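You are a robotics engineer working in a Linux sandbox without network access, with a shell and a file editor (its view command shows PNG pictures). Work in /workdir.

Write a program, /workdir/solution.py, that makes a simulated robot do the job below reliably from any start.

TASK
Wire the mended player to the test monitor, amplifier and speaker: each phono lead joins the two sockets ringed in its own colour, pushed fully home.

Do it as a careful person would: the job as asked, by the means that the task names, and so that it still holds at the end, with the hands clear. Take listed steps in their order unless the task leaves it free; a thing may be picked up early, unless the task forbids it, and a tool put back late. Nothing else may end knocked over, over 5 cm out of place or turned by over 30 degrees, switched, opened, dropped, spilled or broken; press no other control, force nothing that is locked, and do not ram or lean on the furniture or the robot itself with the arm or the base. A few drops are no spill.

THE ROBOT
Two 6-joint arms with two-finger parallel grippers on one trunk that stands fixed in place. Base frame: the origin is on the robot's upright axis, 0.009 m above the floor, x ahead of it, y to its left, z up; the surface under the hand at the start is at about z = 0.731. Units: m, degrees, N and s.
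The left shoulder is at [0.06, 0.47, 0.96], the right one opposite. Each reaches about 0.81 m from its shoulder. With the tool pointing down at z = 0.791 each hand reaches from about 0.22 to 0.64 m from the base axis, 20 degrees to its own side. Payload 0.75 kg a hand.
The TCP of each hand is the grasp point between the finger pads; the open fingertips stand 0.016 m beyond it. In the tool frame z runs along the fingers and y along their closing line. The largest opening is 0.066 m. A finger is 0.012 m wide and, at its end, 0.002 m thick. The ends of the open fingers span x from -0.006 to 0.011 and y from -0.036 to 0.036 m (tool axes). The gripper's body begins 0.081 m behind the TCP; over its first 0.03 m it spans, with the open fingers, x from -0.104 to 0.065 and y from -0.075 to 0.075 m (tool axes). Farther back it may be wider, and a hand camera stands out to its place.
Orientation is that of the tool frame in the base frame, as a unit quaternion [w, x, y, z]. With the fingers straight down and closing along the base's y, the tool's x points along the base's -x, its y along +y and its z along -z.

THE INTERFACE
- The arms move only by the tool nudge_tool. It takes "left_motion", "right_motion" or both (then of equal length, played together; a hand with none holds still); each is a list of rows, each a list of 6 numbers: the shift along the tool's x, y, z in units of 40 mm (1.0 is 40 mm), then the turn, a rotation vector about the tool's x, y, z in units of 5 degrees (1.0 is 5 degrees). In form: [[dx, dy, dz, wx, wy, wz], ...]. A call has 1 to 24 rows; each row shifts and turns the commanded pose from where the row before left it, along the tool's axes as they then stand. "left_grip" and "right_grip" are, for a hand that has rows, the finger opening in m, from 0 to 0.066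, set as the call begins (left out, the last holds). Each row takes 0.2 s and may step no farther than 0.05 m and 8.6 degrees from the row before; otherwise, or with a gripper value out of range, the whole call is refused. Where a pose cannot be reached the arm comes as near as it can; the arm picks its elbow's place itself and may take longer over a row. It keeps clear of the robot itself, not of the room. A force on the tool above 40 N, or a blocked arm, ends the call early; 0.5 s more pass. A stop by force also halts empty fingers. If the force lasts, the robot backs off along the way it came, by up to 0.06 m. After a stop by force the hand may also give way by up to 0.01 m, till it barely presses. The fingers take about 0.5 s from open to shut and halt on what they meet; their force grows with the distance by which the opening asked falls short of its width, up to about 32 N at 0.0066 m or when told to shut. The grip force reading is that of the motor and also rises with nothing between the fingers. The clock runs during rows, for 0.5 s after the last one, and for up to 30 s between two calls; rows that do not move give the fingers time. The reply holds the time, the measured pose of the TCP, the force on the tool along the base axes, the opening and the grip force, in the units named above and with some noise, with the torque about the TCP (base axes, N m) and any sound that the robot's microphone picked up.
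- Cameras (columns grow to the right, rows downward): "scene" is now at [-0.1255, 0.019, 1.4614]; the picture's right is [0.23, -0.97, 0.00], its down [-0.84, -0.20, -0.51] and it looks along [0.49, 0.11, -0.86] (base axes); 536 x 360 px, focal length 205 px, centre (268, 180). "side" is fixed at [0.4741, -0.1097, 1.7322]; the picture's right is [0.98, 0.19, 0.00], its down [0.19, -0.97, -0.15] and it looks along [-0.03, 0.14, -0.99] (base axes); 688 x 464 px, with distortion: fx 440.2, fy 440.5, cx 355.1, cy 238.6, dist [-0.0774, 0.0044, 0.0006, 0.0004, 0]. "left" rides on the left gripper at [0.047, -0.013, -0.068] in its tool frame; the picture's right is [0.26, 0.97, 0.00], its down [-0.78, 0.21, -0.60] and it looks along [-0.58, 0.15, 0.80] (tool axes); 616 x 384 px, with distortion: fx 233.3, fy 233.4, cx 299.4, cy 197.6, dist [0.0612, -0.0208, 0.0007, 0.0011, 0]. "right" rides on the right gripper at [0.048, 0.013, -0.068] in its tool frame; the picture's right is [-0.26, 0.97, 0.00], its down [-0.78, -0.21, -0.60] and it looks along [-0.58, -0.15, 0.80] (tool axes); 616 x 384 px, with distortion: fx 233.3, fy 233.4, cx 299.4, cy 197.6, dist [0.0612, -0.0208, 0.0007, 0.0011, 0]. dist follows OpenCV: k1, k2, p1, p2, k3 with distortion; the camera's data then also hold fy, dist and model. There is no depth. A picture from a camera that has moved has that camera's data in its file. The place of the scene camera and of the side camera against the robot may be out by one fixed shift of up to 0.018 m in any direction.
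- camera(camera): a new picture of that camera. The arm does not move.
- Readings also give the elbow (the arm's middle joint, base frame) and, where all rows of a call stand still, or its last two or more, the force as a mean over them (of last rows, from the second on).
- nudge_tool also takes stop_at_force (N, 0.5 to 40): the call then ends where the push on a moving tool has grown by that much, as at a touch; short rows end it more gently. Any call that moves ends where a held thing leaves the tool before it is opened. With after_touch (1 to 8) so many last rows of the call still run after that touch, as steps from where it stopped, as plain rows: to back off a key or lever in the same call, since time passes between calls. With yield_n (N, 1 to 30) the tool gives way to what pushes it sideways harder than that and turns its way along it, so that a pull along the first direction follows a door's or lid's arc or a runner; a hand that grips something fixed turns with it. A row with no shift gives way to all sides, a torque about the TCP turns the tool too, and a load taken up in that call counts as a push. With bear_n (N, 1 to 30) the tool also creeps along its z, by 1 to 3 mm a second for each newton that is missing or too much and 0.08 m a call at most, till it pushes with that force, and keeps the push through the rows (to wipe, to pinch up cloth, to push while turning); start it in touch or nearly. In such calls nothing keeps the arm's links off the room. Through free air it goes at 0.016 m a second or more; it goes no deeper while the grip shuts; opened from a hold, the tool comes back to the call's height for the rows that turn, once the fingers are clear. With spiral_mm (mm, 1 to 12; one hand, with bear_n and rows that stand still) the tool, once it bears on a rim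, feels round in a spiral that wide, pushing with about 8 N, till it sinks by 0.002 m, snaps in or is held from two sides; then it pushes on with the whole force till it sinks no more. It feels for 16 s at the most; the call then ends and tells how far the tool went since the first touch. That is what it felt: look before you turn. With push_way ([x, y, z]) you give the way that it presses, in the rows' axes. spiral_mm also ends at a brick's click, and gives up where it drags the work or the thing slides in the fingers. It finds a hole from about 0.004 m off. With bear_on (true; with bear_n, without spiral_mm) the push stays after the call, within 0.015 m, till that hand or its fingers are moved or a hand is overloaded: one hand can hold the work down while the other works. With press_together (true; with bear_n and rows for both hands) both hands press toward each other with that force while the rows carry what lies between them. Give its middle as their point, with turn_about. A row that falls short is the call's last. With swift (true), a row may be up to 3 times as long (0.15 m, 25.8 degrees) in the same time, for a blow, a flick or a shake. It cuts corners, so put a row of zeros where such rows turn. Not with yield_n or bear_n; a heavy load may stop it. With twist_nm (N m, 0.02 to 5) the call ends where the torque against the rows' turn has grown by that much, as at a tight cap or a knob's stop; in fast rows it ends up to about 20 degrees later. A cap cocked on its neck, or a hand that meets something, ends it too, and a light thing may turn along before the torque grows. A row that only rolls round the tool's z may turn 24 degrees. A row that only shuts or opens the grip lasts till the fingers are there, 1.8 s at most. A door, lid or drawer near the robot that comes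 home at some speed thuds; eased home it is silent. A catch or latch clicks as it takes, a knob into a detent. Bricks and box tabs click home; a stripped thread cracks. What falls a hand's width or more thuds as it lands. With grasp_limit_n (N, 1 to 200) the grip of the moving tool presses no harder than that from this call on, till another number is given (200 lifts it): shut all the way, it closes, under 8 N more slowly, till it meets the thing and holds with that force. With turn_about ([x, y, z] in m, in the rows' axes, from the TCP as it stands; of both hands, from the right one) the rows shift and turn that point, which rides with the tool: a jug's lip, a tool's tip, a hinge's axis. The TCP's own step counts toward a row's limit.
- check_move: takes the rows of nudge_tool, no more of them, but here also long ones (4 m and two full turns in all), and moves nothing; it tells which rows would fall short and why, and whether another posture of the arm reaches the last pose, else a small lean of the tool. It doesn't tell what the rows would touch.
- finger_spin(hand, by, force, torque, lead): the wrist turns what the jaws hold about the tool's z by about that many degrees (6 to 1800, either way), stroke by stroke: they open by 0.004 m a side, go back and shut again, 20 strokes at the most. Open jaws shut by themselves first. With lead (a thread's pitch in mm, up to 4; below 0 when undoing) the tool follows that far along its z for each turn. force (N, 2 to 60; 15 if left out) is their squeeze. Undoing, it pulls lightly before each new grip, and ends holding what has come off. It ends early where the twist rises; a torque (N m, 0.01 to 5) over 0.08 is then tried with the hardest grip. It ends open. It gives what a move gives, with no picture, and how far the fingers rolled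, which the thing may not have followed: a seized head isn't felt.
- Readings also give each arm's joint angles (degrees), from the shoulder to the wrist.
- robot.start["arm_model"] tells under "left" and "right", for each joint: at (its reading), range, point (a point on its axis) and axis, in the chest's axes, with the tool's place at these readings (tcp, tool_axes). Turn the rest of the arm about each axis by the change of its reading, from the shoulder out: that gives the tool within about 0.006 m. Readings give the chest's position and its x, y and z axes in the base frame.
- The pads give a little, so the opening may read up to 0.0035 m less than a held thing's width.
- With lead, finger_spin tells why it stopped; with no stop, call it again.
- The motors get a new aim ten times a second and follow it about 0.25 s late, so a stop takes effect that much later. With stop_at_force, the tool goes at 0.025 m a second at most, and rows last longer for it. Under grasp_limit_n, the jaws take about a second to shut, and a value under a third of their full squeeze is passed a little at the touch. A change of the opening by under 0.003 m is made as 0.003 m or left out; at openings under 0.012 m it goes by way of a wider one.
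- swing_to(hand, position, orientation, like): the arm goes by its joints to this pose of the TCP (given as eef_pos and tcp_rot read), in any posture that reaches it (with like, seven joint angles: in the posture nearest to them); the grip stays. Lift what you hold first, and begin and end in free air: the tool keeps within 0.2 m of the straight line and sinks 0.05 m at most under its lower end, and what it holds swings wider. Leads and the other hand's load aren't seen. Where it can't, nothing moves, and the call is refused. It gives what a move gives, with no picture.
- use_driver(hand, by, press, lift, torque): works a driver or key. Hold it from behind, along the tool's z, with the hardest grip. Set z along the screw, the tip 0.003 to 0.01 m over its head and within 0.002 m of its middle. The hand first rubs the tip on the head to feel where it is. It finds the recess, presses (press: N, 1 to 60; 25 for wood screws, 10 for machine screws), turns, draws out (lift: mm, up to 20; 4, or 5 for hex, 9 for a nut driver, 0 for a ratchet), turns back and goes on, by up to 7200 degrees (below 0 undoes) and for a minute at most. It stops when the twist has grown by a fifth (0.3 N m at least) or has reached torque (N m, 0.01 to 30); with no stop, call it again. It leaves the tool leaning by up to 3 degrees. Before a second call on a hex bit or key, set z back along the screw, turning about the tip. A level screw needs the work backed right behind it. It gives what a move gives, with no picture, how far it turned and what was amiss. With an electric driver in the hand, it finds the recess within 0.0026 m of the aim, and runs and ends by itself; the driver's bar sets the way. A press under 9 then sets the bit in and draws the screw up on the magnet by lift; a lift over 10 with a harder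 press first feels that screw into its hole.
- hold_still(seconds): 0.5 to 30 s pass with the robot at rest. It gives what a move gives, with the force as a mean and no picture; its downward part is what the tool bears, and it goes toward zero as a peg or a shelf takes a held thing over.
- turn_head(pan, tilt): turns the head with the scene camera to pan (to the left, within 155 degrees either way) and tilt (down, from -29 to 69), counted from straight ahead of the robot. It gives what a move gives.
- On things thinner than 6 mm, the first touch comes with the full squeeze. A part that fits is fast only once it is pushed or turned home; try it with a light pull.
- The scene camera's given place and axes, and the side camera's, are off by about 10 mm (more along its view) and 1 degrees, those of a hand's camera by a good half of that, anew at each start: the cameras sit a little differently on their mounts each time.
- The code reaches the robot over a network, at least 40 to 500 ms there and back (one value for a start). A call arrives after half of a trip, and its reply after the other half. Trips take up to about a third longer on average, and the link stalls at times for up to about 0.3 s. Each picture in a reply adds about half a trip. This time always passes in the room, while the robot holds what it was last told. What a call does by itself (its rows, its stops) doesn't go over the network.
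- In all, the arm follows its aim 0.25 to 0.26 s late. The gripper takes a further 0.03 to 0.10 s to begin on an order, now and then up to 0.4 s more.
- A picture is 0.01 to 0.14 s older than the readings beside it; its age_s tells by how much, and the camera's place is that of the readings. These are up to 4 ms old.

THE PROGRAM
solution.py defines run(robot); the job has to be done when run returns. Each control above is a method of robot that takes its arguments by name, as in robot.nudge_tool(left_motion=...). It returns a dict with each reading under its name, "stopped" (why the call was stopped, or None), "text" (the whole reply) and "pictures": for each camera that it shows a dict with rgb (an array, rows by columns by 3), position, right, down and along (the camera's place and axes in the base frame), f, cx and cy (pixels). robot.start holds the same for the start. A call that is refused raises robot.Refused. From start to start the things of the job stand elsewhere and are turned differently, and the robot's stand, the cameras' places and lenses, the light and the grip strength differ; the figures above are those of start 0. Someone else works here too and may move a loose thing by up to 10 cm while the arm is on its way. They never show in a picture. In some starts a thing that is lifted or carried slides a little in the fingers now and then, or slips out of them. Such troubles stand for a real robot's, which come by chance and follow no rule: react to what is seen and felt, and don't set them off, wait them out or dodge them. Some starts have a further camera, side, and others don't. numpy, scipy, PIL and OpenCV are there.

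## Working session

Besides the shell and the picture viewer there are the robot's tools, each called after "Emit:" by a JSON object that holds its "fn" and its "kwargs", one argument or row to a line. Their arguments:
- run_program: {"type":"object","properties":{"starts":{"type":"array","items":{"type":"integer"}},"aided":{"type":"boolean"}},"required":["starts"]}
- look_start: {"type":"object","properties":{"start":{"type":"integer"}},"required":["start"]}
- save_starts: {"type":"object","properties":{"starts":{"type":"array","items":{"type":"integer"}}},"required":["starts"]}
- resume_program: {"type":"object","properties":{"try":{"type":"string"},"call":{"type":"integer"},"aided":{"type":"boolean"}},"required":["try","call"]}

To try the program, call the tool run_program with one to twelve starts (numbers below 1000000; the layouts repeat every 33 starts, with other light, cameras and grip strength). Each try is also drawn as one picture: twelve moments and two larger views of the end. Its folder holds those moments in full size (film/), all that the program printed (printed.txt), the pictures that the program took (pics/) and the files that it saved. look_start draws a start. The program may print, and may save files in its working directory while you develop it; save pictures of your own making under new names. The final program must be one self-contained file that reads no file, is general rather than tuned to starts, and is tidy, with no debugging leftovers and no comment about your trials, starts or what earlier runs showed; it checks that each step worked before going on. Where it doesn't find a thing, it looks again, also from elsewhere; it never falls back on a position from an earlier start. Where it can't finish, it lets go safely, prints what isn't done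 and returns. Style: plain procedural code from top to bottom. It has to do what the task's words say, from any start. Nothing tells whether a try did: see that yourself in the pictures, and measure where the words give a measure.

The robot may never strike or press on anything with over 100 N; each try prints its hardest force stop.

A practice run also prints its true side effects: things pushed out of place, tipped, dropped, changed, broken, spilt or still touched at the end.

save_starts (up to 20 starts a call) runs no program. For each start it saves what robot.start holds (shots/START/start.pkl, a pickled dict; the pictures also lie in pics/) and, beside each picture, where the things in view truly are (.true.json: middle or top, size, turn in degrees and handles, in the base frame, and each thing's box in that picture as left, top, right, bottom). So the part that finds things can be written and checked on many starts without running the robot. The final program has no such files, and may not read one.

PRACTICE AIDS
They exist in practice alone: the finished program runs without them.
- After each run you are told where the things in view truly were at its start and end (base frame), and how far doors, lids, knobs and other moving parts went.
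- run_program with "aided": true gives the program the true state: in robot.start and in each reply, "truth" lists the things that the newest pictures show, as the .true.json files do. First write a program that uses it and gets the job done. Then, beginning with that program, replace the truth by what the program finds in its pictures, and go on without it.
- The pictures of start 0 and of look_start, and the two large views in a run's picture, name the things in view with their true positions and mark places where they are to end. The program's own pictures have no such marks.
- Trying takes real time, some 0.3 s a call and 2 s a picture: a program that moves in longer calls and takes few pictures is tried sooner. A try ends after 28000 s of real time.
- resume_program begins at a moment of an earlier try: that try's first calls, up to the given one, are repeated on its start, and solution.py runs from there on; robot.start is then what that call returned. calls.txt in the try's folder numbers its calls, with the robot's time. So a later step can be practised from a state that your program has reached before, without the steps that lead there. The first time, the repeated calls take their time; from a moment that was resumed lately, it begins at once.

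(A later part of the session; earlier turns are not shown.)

View /workdir/runs/021_start1003/film.png

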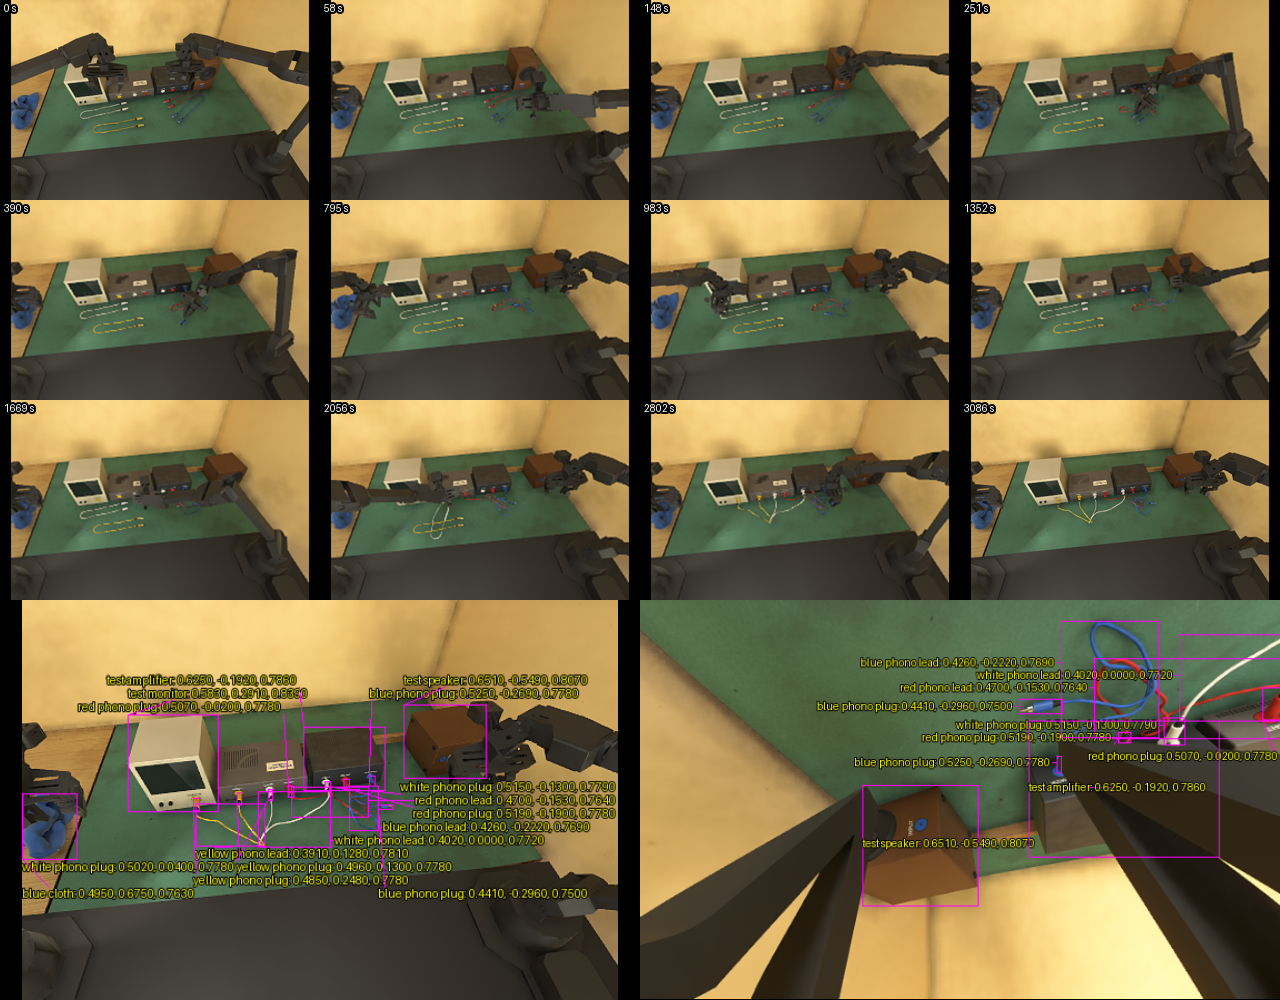

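```bash
cd /workdir && cat dev/p1_base.py dev/p4_moves.py
```

```text
"""Plug four phono leads into the sockets ringed in their own colours.

The hand cameras find the rings, which also serve to calibrate the arms. Then one plug after another is
found on the mat, taken by its barrel, measured in the fingers, lined up and pushed in till it snaps home.
"""
import collections
import itertools

import cv2
import numpy as np
from scipy.optimize import least_squares
from scipy.spatial.transform import Rotation

HANDS = ("left", "right")
SIDE = {"left": 1, "right": -1}
UP = np.array([0.0, 0.0, 1.0])

# The arms. Joint angles are in radians and counted the same way on both sides.
SHOULDER = {hand: np.array([0.06, 0.47 * SIDE[hand], 0.96]) for hand in HANDS}
UPPER_ARM, FOREARM, WRIST_TO_TCP = 0.30585, 0.300, 0.19974
CRANK = np.arctan2(0.05955, 0.300)
JOINT_MIN = np.radians([-170, -35, 22, -168, -100, -168])
JOINT_MAX = np.radians([170, 67, 160, 168, 120, 168])
STICTION = np.radians([0.30, 0.68, 0.50, 0.10, 0.12, 0.10])
STIFFNESS = np.array([70, 265, 260, 60, 130, 10])

# What is known about each arm: command, last reading and calibration.
ARM = {hand: {} for hand in HANDS}


# ---------------------------------------------------------------- geometry

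def about(axis, angle):
    """Rotation matrix (or a stack of them) about the x, y or z axis."""
    i, j = {"x": (1, 2), "y": (2, 0), "z": (0, 1)}[axis]
    matrix = np.zeros(np.shape(angle) + (3, 3)) + np.eye(3)
    matrix[..., i, i] = matrix[..., j, j] = np.cos(angle)
    matrix[..., j, i] = np.sin(angle)
    matrix[..., i, j] = -np.sin(angle)
    return matrix


def from_rotvec(vector):
    return Rotation.from_rotvec(vector).as_matrix()


def to_rotvec(matrix):
    return Rotation.from_matrix(matrix).as_rotvec()


def length(vector):
    return np.linalg.norm(vector, axis=-1)


def unit(vector):
    return vector / length(vector)[..., None]


def wrap(angle):
    return (angle + np.pi) % (2 * np.pi) - np.pi


def cheapest(options):
    """The one of these tuples that begins with the lowest cost."""
    return min(options, key=lambda option: option[0], default=None)


def direction(heading, rise=0.0):
    return np.array([np.cos(heading) * np.cos(rise), np.sin(heading) * np.cos(rise), np.sin(rise)])


def tool_axes(heading, lean, roll=0.0):
    """Fingers pointing down, leaned toward the heading and rolled about it (both in degrees)."""
    return about("z", heading) @ about("x", np.radians(roll)) @ about("y", np.pi - np.radians(lean))


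# -------------------------------------------------------------- kinematics

def chain(hand, joints):
    """Elbow, wrist, TCP and tool axes for one set of joint angles or a stack of them."""
    q = np.moveaxis(joints, -1, 0)
    waist = about("z", q[0])
    forearm = waist @ about("y", q[1] + q[2])
    axes = forearm @ about("z", q[3]) @ about("y", q[4]) @ about("z", q[5])
    elbow = SHOULDER[hand] + UPPER_ARM * (waist @ about("y", q[1] + CRANK))[..., 2]
    wrist = elbow + FOREARM * forearm[..., 2]
    return elbow, wrist, wrist + WRIST_TO_TCP * axes[..., 2], axes


def forward(hand, joints):
    """The TCP and the tool axes at these joint angles."""
    return chain(hand, joints)[2:]


def jacobian(hand, joints):
    """How the tool shifts and turns with each joint."""
    tcp, axes = forward(hand, joints + 1e-5 * np.eye(7, 6))
    return np.c_[tcp[:6] - tcp[6], to_rotvec(axes[:6] @ axes[6].T)].T / 1e-5


def joint_step(hand, joints, shift, turn):
    """The small joint motion for this shift of the TCP; the turn gives way at a straight wrist."""
    weights = np.array([1, 1, 1, 0.05, 0.05, 0.05])
    weighted = jacobian(hand, joints) * weights[:, None]
    damping = np.diag([1e-6, 1e-6, 1e-6, 4e-5, 1e-6, 1e-6])
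    return np.linalg.solve(weighted.T @ weighted + damping, weighted.T @ (np.r_[shift, turn] * weights))


def inverse(hand, tcp, axes, like):
    """The joint angles for one pose or a stack of them, with the wrist the same way round as in like."""
    wrist = tcp - WRIST_TO_TCP * axes[..., 2] - SHOULDER[hand]
    span = length(wrist).clip(0.1, UPPER_ARM + FOREARM - 1e-6)
    at_shoulder = np.arccos((UPPER_ARM ** 2 + span ** 2 - FOREARM ** 2) / (2 * UPPER_ARM * span))
    at_elbow = np.arccos((UPPER_ARM ** 2 + FOREARM ** 2 - span ** 2) / (2 * UPPER_ARM * FOREARM))
    waist = np.arctan2(wrist[..., 1], wrist[..., 0])
    shoulder = np.arccos(unit(wrist)[..., 2]) - at_shoulder - CRANK
    elbow = np.pi - at_elbow + CRANK
    rest = np.moveaxis(about("y", -shoulder - elbow) @ about("z", -waist) @ axes, (-2, -1), (0, 1))
    sign = np.copysign(1, rest[0, 2] * np.cos(like[..., 3]) + rest[1, 2] * np.sin(like[..., 3]))
    roll, twist = np.arctan2(sign * rest[1, 2], sign * rest[0, 2]), np.arctan2(sign * rest[2, 1], -sign * rest[2, 0])
    bend = sign * np.arccos(rest[2, 2].clip(-1, 1))
    return like + wrap(np.stack([waist, shoulder, elbow, roll, bend, twist], -1) - like)


def shifted(hand, joints, shift):
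    """The joint angles that put the tool this much farther on."""
    tcp, axes = forward(hand, joints)
    return inverse(hand, tcp + shift, axes, joints)


def postures(hand, tcp, axes):
    """The sets of joint angles within the limits that reach this pose."""
    joints = inverse(hand, tcp, axes, np.zeros(6))
    flipped = wrap(joints * [1, 1, 1, 1, -1, 1] + [0, 0, 0, np.pi, 0, np.pi])
    return [q for q in (joints, flipped) if np.all((q > JOINT_MIN) & (q < JOINT_MAX))]


def corrected(hand, errors, joints, tcp, axes):
    """The true pose behind a reading, given six joint offsets, the reading's shift and the gripper's turn."""
    tcp, axes = forward(hand, inverse(hand, tcp + errors[6:9], axes, joints) + errors[:6])
    return tcp, axes @ from_rotvec(errors[9:12])


def tool_pose(hand):
    """Where the tool truly is now."""
    arm = ARM[hand]
    return corrected(hand, arm["errors"], arm["joints"], arm["tcp"], arm["axes"])


def true_joints(hand):
    return ARM[hand]["joints"] + ARM[hand]["errors"][:6]


# ------------------------------------------------------------------ motion

def take_reading(hand, reply):
    """Note what a reply tells of an arm, and count the snaps heard."""
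    arm, tcp = ARM[hand], np.array(reply[hand + "_eef_pos"])
    axes = Rotation.from_quat(np.roll(reply[hand + "_tcp_rot"], -1)).as_matrix()
    angles = np.radians(np.delete(reply[hand + "_joint angles"], 2)) * np.where([1, 0, 0, 1, 0, 1], -SIDE[hand], 1)
    arm.update(tcp=tcp, axes=axes, angles=angles, joints=inverse(hand, tcp + arm["errors"][6:9], axes, angles),
               force=np.array(reply[hand + "_force"]), opening=reply[hand + "_gripper_width"],
               snaps=arm["snaps"] + ("snap" in reply["text"]))


def restart_command(hand, reply):
    """Take the command to be where the arm has come to rest, as at the start and after a call cut short."""
    take_reading(hand, reply)
    arm = ARM[hand]
    arm.update(command=(arm["tcp"], arm["axes"]), aim=arm["joints"], preload=np.zeros(6))


def lag(hand):
    """How far the TCP trails its aim; the soft arm shows any pull on it this way."""
    return forward(hand, ARM[hand]["aim"])[0] - forward(hand, ARM[hand]["joints"])[0]


def drive(robot, hand, aims, grip=None, pause=0, lead=8):
    """Run the motors through these angles, leading each joint by its stiction. False if cut short."""
    arm = ARM[hand]
    rows = []
    for aim in aims:
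        arm["preload"] = np.clip(arm["preload"] + lead * (aim - arm["aim"]), -STICTION, STICTION)
        old_tcp, old_axes = arm["command"]
        tcp, axes = forward(hand, shifted(hand, aim, -arm["errors"][6:9]) + arm["preload"])
        turn = to_rotvec(old_axes.T @ axes)
        parts = 1 + int(max(length(tcp - old_tcp) / 0.045, length(turn) / 0.145))
        for part in range(parts):
            shift = (tcp - old_tcp) @ old_axes @ from_rotvec(turn * part / parts)
            rows.append((np.r_[shift / 0.04, np.degrees(turn) / 5] / parts).tolist())
        arm.update(command=(tcp, axes), aim=aim)
    rows += [[0.0] * 6] * pause
    fingers = {} if grip is None else {hand + "_grip": grip}
    for first in range(0, len(rows), 24):
        reply = robot.nudge_tool(**{hand + "_motion": rows[first:first + 24]}, **fingers)
        take_reading(hand, reply)
        arm["blocked"] = any(word in str(reply["stopped"]) for word in ("blocked", "force"))
        if reply["stopped"] or "out of reach" in reply["text"]:
            restart_command(hand, robot.hold_still(seconds=1.5))
            return False
    return True


def ease_off(robot, hand):
    """Let the aim come back to where the arm stands, so that it no longer pushes or pulls."""
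    arm = ARM[hand]
    arm["preload"] = np.zeros(6)
    drive(robot, hand, np.linspace(arm["aim"], arm["joints"], 4), pause=2, lead=0)


# ------------------------------------------------------- moving among things

# Corners of the gripper's body in the tool frame: bracket, finger rail, camera and motor.
GRIPPER = np.array([[x, y * side, z] for side in (-1, 0, 1) for x, y, z in (
    (-0.062, 0.022, -0.081), (-0.100, 0.022, -0.096), (-0.111, 0.022, -0.117), (-0.075, 0.022, -0.140),
    (-0.022, 0.075, -0.070), (0.028, 0.075, -0.070), (-0.022, 0.075, -0.100), (0.028, 0.075, -0.100),
    (-0.026, 0.058, -0.070), (0.030, 0.058, -0.070), (0.003, 0.075, -0.070), (0.003, 0.075, -0.100),
    (-0.035, 0.040, -0.070), (0.035, 0.040, -0.070), (-0.035, 0.040, -0.100), (0.035, 0.040, -0.100),
    (0.047, 0.022, -0.060), (0.066, 0.022, -0.076), (0.060, 0.022, -0.095),
    (-0.030, 0.030, -0.140), (0.030, 0.030, -0.140), (-0.035, 0.035, -0.180), (0.035, 0.035, -0.180))])
PLATE = (np.array([-0.1, 0, 0.803]), 0.0, np.array([0.29, 0.8, 0.031]))
# The side wall's place along the row of devices.
WALL_PLACE = -0.7


def on_bench(out, along):
    """The point of the mat this far out from the row of devices and this far along it."""
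    x, y, yaw = BENCH["row"]
    return [x, y, BENCH["table"]] + about("z", yaw) @ [-out, along, 0]


def gap(points):
    """Distance from the robot's own plate, the side wall, the devices and the plugs already in them."""
    boxes = [PLATE, (on_bench(0, WALL_PLACE - 1), BENCH["row"][2], np.ones(3))]
    for (x, y, yaw), width, height in zip(BENCH["devices"], DEVICE_WIDTH, DEVICE_HEIGHT):
        boxes.append(([x, y, BENCH["table"]] + 0.1 * direction(yaw), yaw, [0.1, width / 2, height]))
    for socket in BENCH["filled"]:
        place, yaw = socket_pose(socket)
        boxes.append((place - 0.025 * direction(yaw), yaw, [0.025, 0.006, 0.006]))
    beyond = np.array([abs((points - middle) @ about("z", yaw)) - half for middle, yaw, half in boxes])
    return np.min(length(np.maximum(beyond, 0)) + np.minimum(beyond.max(-1), 0), 0)


def clearances(hand, joints, opening, shift=0):
    """How far points of the arm stay from everything; the fingers alone may reach down to the mat."""
    elbow, wrist, tcp, axes = chain(hand, joints)
    in_tool = np.vstack([GRIPPER, *finger_points(opening), ARM[hand]["pin"]])
    points = tcp[..., None, :] + in_tool @ np.swapaxes(axes, -1, -2) + shift
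    above = points[..., 2] - BENCH["table"] + 0.02 * (np.arange(len(in_tool)) >= len(GRIPPER))
    forearm = gap(np.linspace(wrist, elbow, 8, axis=-2) + shift) - 0.04
    return np.concatenate([np.minimum(gap(points), above), forearm], -1)


def moved(hand, joints, tcp, axes):
    """The joint angles near these that put the tool at this pose."""
    for _ in range(8):
        now_tcp, now_axes = forward(hand, joints)
        step = joint_step(hand, joints, tcp - now_tcp, to_rotvec(axes @ now_axes.T))
        joints = np.clip(joints + step / max(1, 4 * abs(step).max()), JOINT_MIN, JOINT_MAX)
    return joints


def glide(hand, start, goal):
    """Joint angles that take the TCP along a straight line; the forearm rolls while the wrist is bent."""
    ends = forward(hand, np.array([start, goal]))[0]
    count = 2 + int(max(length(ends[1] - ends[0]) / 0.025, abs(goal - start).max() / 0.1))
    path, line = np.linspace(start, goal, count), np.linspace(*ends, count)
    progress = np.cumsum(np.r_[0, np.clip(abs(path[1:, 4] + path[:-1, 4]), 0.1, 0.6) ** 2])
    path += np.outer((progress / progress[-1] - np.linspace(0, 1, count)) * (goal - start)[3], [0, 0, 0, 1, 0, -1])
    for _ in range(5):
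        tcp = forward(hand, path[:, None] + 1e-5 * np.eye(4, 6) * [1, 1, 1, 0, 0, 0])[0]
        slopes = (tcp[:, :3] - tcp[:, 3:]) / 1e-5
        path[:, :3] += np.linalg.solve(slopes @ np.swapaxes(slopes, 1, 2) + 0.002 * np.eye(3),
                                       slopes @ (line - tcp[:, 3])[..., None])[..., 0]
        path = np.clip(path, np.minimum(JOINT_MIN, start), np.maximum(JOINT_MAX, start))
    return path


def route(hand, goal, opening):
    """Aims for the motors that lead to a posture, no higher and no farther back than need be.

    The path is laid out in the angles as they read, since by those the robot finds its way through a straight wrist."""
    offsets, shift = ARM[hand]["errors"][:6], ARM[hand]["errors"][6:9]
    start, goal = ARM[hand]["angles"] + offsets, shifted(hand, goal - offsets, -shift) + offsets
    wanted = clearances(hand, np.array([start, goal]), opening, shift).min(0).clip(max=0.035)
    tried = []
    for rise, back in ((0, 0), (0.04, 0), (0.04, 0.04), (0.08, 0), (0.08, 0.07), (0.14, 0), (0.14, 0.1), (0.22, 0.06)):
        stops = [start, goal]
        if rise:
            for joints in (start, goal):
                tcp, axes = forward(hand, joints)
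                via = [max(tcp[0] - back, min(tcp[0], 0.28)), tcp[1], max(tcp[2], BENCH["table"] + 0.05 + rise)]
                stops.insert(-1, moved(hand, joints, np.array(via), axes))
        path = np.vstack([glide(hand, a, b)[1:] for a, b in zip(stops, stops[1:])])
        tried.append((np.max((wanted - clearances(hand, path, opening, shift)) / wanted.clip(0.005)), path))
        if tried[-1][0] < 0.3:
            break
    if min(t[0] for t in tried) > 0.3: DEBUG("route", hand, [round(t[0], 2) for t in tried], np.degrees(goal).round())
    return shifted(hand, cheapest(tried)[1] - offsets, shift)


def tugged(hand):
    """Whether something holds the hand back. The soft first joint shows even a pull too weak to drag a device."""
    arm = ARM[hand]
    return (abs(arm["aim"] - arm["joints"])[0] > 0.04 or length(lag(hand) * [1, 1, 2]) > 0.045
            or length(arm["force"]) > 25)


def carry(robot, hand, aims):
    """Take a held plug through these angles in short legs, giving up if its cord holds it back."""
    arm = ARM[hand]
    for first in range(0, len(aims), 2):
        done = drive(robot, hand, aims[first:first + 2], pause=7 * (first + 2 >= len(aims)))
        KEEP('leg', hand=hand)
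        if done and tugged(hand):
            drive(robot, hand, [], pause=6)
            KEEP('leg2', hand=hand)
        if arm["blocked"] or tugged(hand):
            DEBUG(" snag", np.degrees(arm["aim"] - arm["joints"])[:3], arm["force"]); take_picture(robot, hand)
            arm["snagged"] = True
            ease_off(robot, hand)
        if arm["snagged"] or not done:
            return False
    return True


def travel(robot, hand, goal, grip=None, wary=True):
    """Go to this posture and come to rest there, starting afresh if a move is cut short."""
    arm = ARM[hand]
    holding, arm["snagged"] = wary and grip is None and SHUT < arm["opening"] < OVERFULL, False
    for _ in range(3):
        aims = route(hand, goal, max(arm["opening"], grip or 0))
        if carry(robot, hand, aims) if holding else drive(robot, hand, aims, grip, pause=7):
            if abs(true_joints(hand) - goal).max() > 0.1: DEBUG("off posture", np.degrees(true_joints(hand)), np.degrees(goal))
            return True
        if arm["snagged"] or holding and arm["opening"] < SHUT:
            break
    return False


def reaches(hand, tcp, axes, opening):
    """The free postures for this pose, each with a cost for being cramped, near a limit or straight-wristed."""
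    found = []
    for joints in postures(hand, tcp, axes):
        room = clearances(hand, joints, opening).min()
        margin = np.minimum(joints - JOINT_MIN, JOINT_MAX - joints).min()
        if room > 0.004:
            shortfalls = np.maximum(1 - np.array([room / 0.015, margin / 0.3, abs(joints[4]) / 0.35]), 0)
            found.append((shortfalls @ [3, 1.5, 2], joints))
    return found


def swing(start, goal):
    """A cost for the way between two postures, higher if it passes through a straight wrist."""
    change = goal - start
    return 0.1 * (length(change) + abs(change[3] + change[5])) + 0.5 * (start[4] * goal[4] < 0)


def go_to(robot, hand, poses):
    """Travel to the easiest of these poses, favouring the first, and open wide there. False if none can be reached."""
    options = [(cost + swing(true_joints(hand), joints) + 0.2 * rank, joints)
               for rank, (tcp, axes) in enumerate(poses) for cost, joints in reaches(hand, np.array(tcp), axes, WIDE)]
    if not options or not travel(robot, hand, cheapest(options)[1]):
        return False
    # In free air a large lag can only mean that the command has been lost track of.
    if length(lag(hand)) > 0.013 and clearances(hand, true_joints(hand), WIDE).min() > 0.03:
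        restart_command(hand, robot.hold_still(seconds=1))
        DEBUG(" resync")
    return ARM[hand]["opening"] > WIDE - 0.003 or drive(robot, hand, [], WIDE, pause=2)


def park(robot, hand):
    """Lift a hand clear of the work, on its own side."""
    places = ((0.3, 1.0), (0.3, 1.03), (0.33, 1.07))
    go_to(robot, hand, [([x, 0.4 * SIDE[hand], z], tool_axes(0, 15)) for x, z in places])


def take_turn(robot, hand):
    """Only one arm works over the bench at a time."""
    if BENCH["at work"] not in (hand, None):
        park(robot, BENCH["at work"])
    BENCH["at work"] = hand


def step_to(robot, hand, tcp, axes, gain=1.0, stride=0.006):
    """A short straight move by what the tool is still off this pose."""
    joints = true_joints(hand)
    (now_tcp, now_axes), (model_tcp, model_axes) = tool_pose(hand), forward(hand, joints)
    change = moved(hand, joints, model_tcp + tcp - now_tcp, axes @ now_axes.T @ model_axes) - joints
    count = 1 + int(length(tcp - now_tcp) / stride)
    return drive(robot, hand, ARM[hand]["aim"] + gain * np.outer(np.arange(1, count + 1) / count, change), pause=2)


def settle(robot, hand, tcp, axes, tolerance, rounds=6):
    """Creep up to a pose till the TCP is within the tolerance. False if something is in the way."""
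    first_lag = lag(hand)
    for _ in range(rounds):
        off = length(tcp - tool_pose(hand)[0])
        if off < tolerance:
            break
        step_to(robot, hand, tcp, axes, max(0.5, 1 - 0.001 / off))
        if ARM[hand]["blocked"] or length(lag(hand) - first_lag) > 0.013:
            DEBUG(" settle held back", (lag(hand) - first_lag) * 1000, off * 1000)
            return False
    return True
```

```bash
cd /workdir && cat dev/p7_task.py
```

```text
# ------------------------------------------------------------------ the job

# Where a hand looks for the sockets, round by round: its x, its y to its own side, heading and lean.
FIRST_LOOKS = (((0.3, 0.16, -60, 10), (0.3, 0.13, 0, 38), (0.3, 0.3, 0, 36)),
               ((0.34, 0.4, -10, 40), (0.34, 0.22, 20, 40), (0.34, 0.16, -25, 45)),
               ((0.28, 0.16, -40, 25), (0.28, 0.24, 0, 20), (0.32, 0.36, 25, 30)))
# Where it looks for plugs: how far from the robot to the devices (0 to 1), its y, heading and lean.
MAT_LOOKS = (((0.5, 0.1, -90, 0), (0.5, 0.24, -90, 0)),
             ((0.5, 0.05, 0, -10), (0.5, 0.2, 0, -10), (0.3, 0.42, 0, -10), (0.5, 0.38, -90, 0)),
             ((0, 0.04, -90, 0), (0, 0.18, -90, 0), (0, 0.32, -90, 0),
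              (0.8, 0.42, 0, 10), (0.8, 0.26, 0, 10), (0.8, 0.1, 0, 10)))


def look_from(robot, hand, poses):
    """A picture from one of these poses, as a list that is empty if none can be reached."""
    return [take_picture(robot, hand)] if go_to(robot, hand, poses) else []


def look_at_mat(robot, hand, looks):
    """Pictures from these places over the mat, each from as low as the hand can be there."""
    views = []
    for share, y, heading, lean in looks:
        x, axes = 0.28 + share * (BENCH["row"][0] - 0.36), tool_axes(np.radians(heading * SIDE[hand]), lean)
        views += look_from(robot, hand, [([x, y * SIDE[hand], z], axes) for z in (0.89, 0.92, 0.95)])
    return views


def look_toward(robot, hand, socket, turn, lean, back, up):
    """A picture of a socket from a little way off, as a list like that of look_from."""
    place, yaw = socket_pose(socket)
    heading = yaw + np.radians(turn * SIDE[hand])
    stands = [place - (back + more) * direction(heading) + (up + more) * UP for more in (0, 0.02, 0.04)]
    return look_from(robot, hand, [(stand, tool_axes(heading, lean)) for stand in stands])


def look_at_devices(robot, hand, swivel=0):
    """Pictures of the sockets on a hand's own side of the bench."""
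    stands = ((swivel, 45, 0.1, 0.07), (swivel, 35, 0.08, 0.07), (swivel - 45, 30, 0.13, 0.09))
    return [view for socket, stand in zip(SOCKETS[::SIDE[hand]], stands)
            for view in look_toward(robot, hand, socket, *stand)]


def get_ready(robot):
    """Set up what is known of the arms and the bench before anything has been seen."""
    for hand in HANDS:
        arm, picture = ARM[hand], robot.start["pictures"][hand]
        arm.update(errors=np.zeros(12), pin=FINGERTIP, snaps=0, snagged=False)
        restart_command(hand, robot.start)
        mount = (picture["position"] - arm["tcp"]) @ arm["axes"], arm["axes"].T @ picture_axes(picture)
        arm.update(given_mount=mount, mount=mount)
    # Till they have been seen, the arms keep clear of a row of devices that stands as near as it can.
    BENCH.update({"devices": np.c_[np.full(4, 0.42), DEVICE_PLACE, np.zeros(4)], "row": np.array([0.42, 0, 0]),
                  "height": 0.78, "table": 0.74, "filled": {}, "at work": None})


def survey(robot):
    """Find the sockets, and calibrate the cameras and the arms on them. False if the devices aren't found."""
    views = {hand: [] for hand in HANDS}

    def rings():
        return [ring for hand in HANDS for view in views[hand] for ring in find_rings(view)]

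    for looks in FIRST_LOOKS:
        for hand in sorted(HANDS, key=lambda hand: abs(ARM[hand]["tcp"][1])):
            for x, y, heading, lean in looks:
                axes = tool_axes(np.radians(heading * SIDE[hand]), lean)
                views[hand] += look_from(robot, hand, [([x, y * SIDE[hand], 0.94], axes)])
            fit_mount(hand, views[hand])
        if guess_bench(rings()):
            break
    else:
        return False
    calibrate(rings(), 0.08)
    calibrate(rings(), 0.04)
    for swivel in (0, 20, -20):
        for hand in HANDS:
            take_turn(robot, hand)
            views[hand] += look_at_devices(robot, hand, swivel) + look_at_mat(robot, hand, MAT_LOOKS[0])
            fit_mount(hand, views[hand])
        found = {SOCKET_DEVICE[socket] for _, socket in calibrate(rings(), 0.04)}
        for h in HANDS: DEBUG(h, len(views[h]), ARM[h]['errors'] * np.repeat([57.3, 57.3, 1000, 57.3], 3), (ARM[h]['mount'][0] - ARM[h]['given_mount'][0]) * 1000)
        if len(found) == len(DEVICE_NAMES):
            return True
    return False


def distinct(sightings, wanted):
    """The first of these sightings that are of different plugs, up to the wanted number of each colour."""
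    plugs = []
    for plug in sightings:
        gaps = [length(plug["centre"] - other["centre"]) for other in plugs if other["colour"] == plug["colour"]]
        if len(gaps) < wanted[plug["colour"]] and min(gaps, default=1) > 0.014:
            plugs.append(plug)
    return plugs


def scan(robot, views):
    """Add to these views from one place after another till every loose plug has been seen."""
    wanted = collections.Counter(SOCKET_COLOUR[socket] for socket in SOCKETS if socket not in BENCH["filled"])
    first, second = sorted(HANDS, key=lambda hand: hand != BENCH["at work"])
    sightings = [plug for view in views for plug in find_plugs(view, wanted)]
    for stage, hand in enumerate((first, second, second, first, first, second)):
        take_turn(robot, hand)
        fresh = look_at_mat(robot, hand, MAT_LOOKS[stage // 2])
        views += fresh
        follow_devices(views)
        sightings += [plug for view in fresh for plug in find_plugs(view, wanted)]
        sightings.sort(key=lambda plug: plug["doubt"])
        # Where a pick has failed, the plug may not lie flat as one picture makes it seem.
        plugs = distinct([plug for plug in sightings if not failed_grips(plug)], wanted)
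        if stage in (3, 5):
            for colour in (wanted - collections.Counter(plug["colour"] for plug in plugs)).elements():
                plugs += search_space(views, colour, plugs, 0.12 if stage == 3 else 0)
        if len(plugs) == wanted.total() and (stage or BENCH["filled"]):
            break
    plugs, top, grid = distinct(plugs + sightings, wanted), top_view(views), mat_grid(0.003)
    cords = np.max([thin_image(top, colour, 9) for colour in COLOURS], 0) > 0.08
    BENCH["clutter"] = grid[cords & (gap_to_devices(grid) > 0.01)][::2]
    for plug in plugs:
        plug["entry"], plug["run"] = cord_entry(top, plug)
    DEBUG("scan", len(plugs), "of", wanted.total(), " ".join("%s(%.0f,%.0f,%.0f%s%s%s)" % (p["colour"][0], *p["centre"][:2] * 1000, heading_of(p["axis"]) * 57.3, " c%.1f" % p["crowded"] if p["crowded"] > 0.05 else "", " u%.2f" % p["run"] if p["run"] < 0.4 else "", " A" * p["awkward"]) for p in plugs))
    return plugs


def put_back(robot, plugs, pick):
    """Lay down a plug that may have tipped in the fingers, well away from devices that may have shifted."""
    hand = pick["hand"]
    if ARM[hand]["opening"] > SHUT:
        spot = free_spot([dict(pick, joints=true_joints(hand))], plugs, open_pushes(), berth=0.16)[2]
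        lay_down(robot, pick, spot, 0.02)


def do_job(robot, plugs, pick, target):
    """Take a plug to its socket or to a better place to lie; with no target, draw its lead free."""
    hand, plug, snags = pick["hand"], pick["plug"], len(TRIED["snags"])
    DEBUG("=====", *describe(pick), "->", *(describe(target) if target else ["DRAW"]))
    held = pick_up(robot, pick)
    if not held:
        TRIED["picks"].append((plug["centre"], (hand, pick["turn"])))
        DEBUG("FAILED pick")
        return
    TRIED["picks"] = [entry for entry in TRIED["picks"] if length(entry[0] - plug["centre"]) > 0.02]
    TRIED["moves"].append(plug["colour"])
    ARM[hand]["pin"] = held["centre"] + PIN_TIP * held["axis"]
    if not target:
        TRIED["draws"].append(plug["colour"])
        draw_out(robot, hand, plug)
        put_back(robot, plugs, pick)
    elif "socket" not in target:
        lay_down(robot, pick, target, 0.002 + 0.025 * abs(plug["axis"][2]))
    elif not plug_in(robot, target, held):
        TRIED["pushes"].append((target["socket"], hand, target["lean"]))
        DEBUG("FAILED push")
        put_back(robot, plugs, pick)
    ARM[hand]["pin"] = FINGERTIP
    if not target or len(TRIED["snags"]) > snags:
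        follow_devices(look_at_devices(robot, hand))
    elif BENCH["filled"].get(target.get("socket")) == "stuck":
        check_socket(robot, target["socket"])


def check_socket(robot, socket):
    """Look at a socket aslant, note what is in it, and press in a plug that stands proud. Gives the views."""
    hand, views = "left" if socket_pose(socket)[0][1] > 0 else "right", []
    state, seen, proud = BENCH["filled"].get(socket), None, 0
    take_turn(robot, hand)
    for turn in (-50, 45, 0, -25, 20):
        for view in look_toward(robot, hand, socket, turn, 25, 0.075, 0.045):
            seen, proud = look_at_socket(view, socket, swivel=0.001)
            views.append(view)
        DEBUG(" check", socket, turn, seen)
        if seen:
            break
    if seen == "empty":
        BENCH["filled"].pop(socket, None)
    elif state == "stuck" or seen and (proud > 0.005 or not state):
        press_in(robot, socket, max(proud, 0.003))
    return views


def unfinished():
    return [socket for socket in SOCKETS if BENCH["filled"].get(socket) != "home"]


def stand_down(robot):
    """After an error, let go of any plug just over the mat."""
    reply = robot.hold_still(seconds=1)
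    for hand in HANDS:
        restart_command(hand, reply)
        if SHUT < ARM[hand]["opening"] < OVERFULL:
            tcp, axes = tool_pose(hand)
            step_to(robot, hand, tcp - max(tcp[2] - BENCH["table"] - 0.06, 0) * UP, axes)
            let_go(robot, hand)
        ARM[hand]["pin"] = FINGERTIP


def wire_up(robot):
    """Do one job after another, looking afresh before each, till a check finds every plug home."""
    checks, views = 0, []
    for _ in range(36):
        plugs = scan(robot, views) if len(BENCH["filled"]) < len(SOCKETS) else []
        draw, views = choose_draw(plugs), []
        pick, target = (draw, None) if draw else choose_job(plugs)
        if pick:
            do_job(robot, plugs, pick, target)
            continue
        for socket in SOCKETS if BENCH["at work"] == "left" else SOCKETS[::-1]:
            views += check_socket(robot, socket)
        checks += 1
        if checks == 3 or not unfinished():
            break


def run(robot):
    """Wire up the devices, leave the hands clear, and tell what isn't done."""
    get_ready(robot)
    surveyed = False
    for _ in range(3):
        try:
            surveyed = surveyed or survey(robot)
            if surveyed:
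                wire_up(robot)
            else:
                print("The sockets of the four devices could not be found.")
            break
        except (robot.Refused, ValueError, cv2.error) as error:
            print("A step was broken off:", error)
            DEBUG(_tb.format_exc())
            stand_down(robot)
    if BENCH["at work"]:
        park(robot, BENCH["at work"])
    for socket in unfinished():
        print(f"Not done: no plug is home in the {DEVICE_NAMES[SOCKET_DEVICE[socket]]}'s "
              f"{SOCKET_COLOUR[socket]} socket.")
    DEBUG("RESULT", BENCH["filled"])
```

```bash
cd /workdir && sed -n 55,130p runs/021_start1003/calls.txt | awk '{printf "%s:%s:%s ", $1,$2,substr($4,1,3)}'; echo; ls runs/021_start1003/pics | grep png | head -50 | tr '\n' ' '; echo; ls runs/021_start1003/film; cat tmp/t93.py; cat dev/mk.sh; cat runs/021_start1003/pics/010_*.json
```

```text
55:133.2:nud 56:134.6:nud 57:135.9:nud 58:136.1:cam 59:137.7:nud 60:139.6:nud 61:139.8:cam 62:144.7:nud 63:146.6:nud 64:148.5:nud 65:150.4:nud 66:152.3:nud 67:154.2:nud 68:156.2:nud 69:158.1:nud 70:161.0:nud 71:163.0:nud 72:164.2:nud 73:165.3:nud 74:166.4:nud 75:167.5:nud 76:168.6:nud 77:169.7:nud 78:172.0:nud 79:173.9:nud 80:175.4:nud 81:176.9:nud 82:178.2:nud 83:180.2:nud 84:185.7:nud 85:188.0:nud 86:189.3:nud 87:189.5:cam 88:194.8:nud 89:195.0:cam 90:200.8:nud 91:203.1:nud 92:203.3:cam 93:207.4:nud 94:207.7:cam 95:211.1:nud 96:211.3:cam 97:218.0:nud 98:223.1:nud 99:223.3:cam 100:226.8:nud 101:226.9:cam 102:238.0:nud 103:243.6:nud 104:246.3:nud 105:247.4:nud 106:247.6:cam 107:249.1:nud 108:251.2:nud 109:252.1:nud 110:252.3:cam 111:253.9:nud 112:255.6:nud 113:255.8:cam 114:257.4:nud 115:259.3:nud 116:259.5:cam 117:260.8:nud 118:261.9:nud 119:263.0:nud 120:264.2:nud 121:265.3:nud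 122:266.4:nud 123:267.6:nud 124:268.7:nud 125:269.8:nud 126:270.9:nud 127:272.0:nud 128:273.3:nud 129:274.5:nud 130:275.6:nud 
000_left.png 000_right.png 000_scene.png 000_side.png 002_left.png 006_left.png 008_left.png 011_right.png 015_right.png 017_right.png 021_left.png 023_left.png 026_left.png 028_left.png 031_left.png 036_right.png 039_right.png 043_right.png 046_right.png 048_right.png 051_right.png 053_right.png 057_left.png 060_left.png 066_right.png 070_right.png 076_right.png 080_right.png 1020_right.png 1024_right.png 1026_right.png 1029_left.png 1031_left.png 1035_left.png 1039_left.png 1044_left.png 1047_left.png 1068_left.png 1071_left.png 1073_left.png 1107_left.png 1111_left.png 1113_left.png 1116_right.png 1118_right.png 111_right.png 1122_left.png 1127_left.png 1132_left.png 1139_left.png 
00_0s.png
01_58s.png
02_148s.png
03_251s.png
04_390s.png
05_795s.png
06_983s.png
07_1352s.png
08_1669s.png
09_2056s.png
10_2802s.png
11_3086s.png
exec(open('dev/load.py').read())
T=[]
for a in sys.argv[1:]:
    r,ids=a.split('=');E=load(r)
    for i in map(int,ids.split(',')):
        v=use(E[i]);im=np.ascontiguousarray(v['raw'][::-1,::-1]);cv2.putText(im,f'{r} {i}',(3,14),0,0.5,(255,255,0),1);T.append(im)
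T+=[0*T[0]]*(len(T)%2)
cv2.imwrite('tmp/a.png',np.vstack([np.hstack(T[i:i+2]) for i in range(0,len(T),2)]))
#!/bin/sh
# mk.sh -> solution.py with logging
cd /workdir; cat dev/p[0-9]*.py dev/debug.py "$@" > solution.py; python3 -c "import ast;ast.parse(open('solution.py').read())"cat: 'runs/021_start1003/pics/010_*.json': No such file or directory
```

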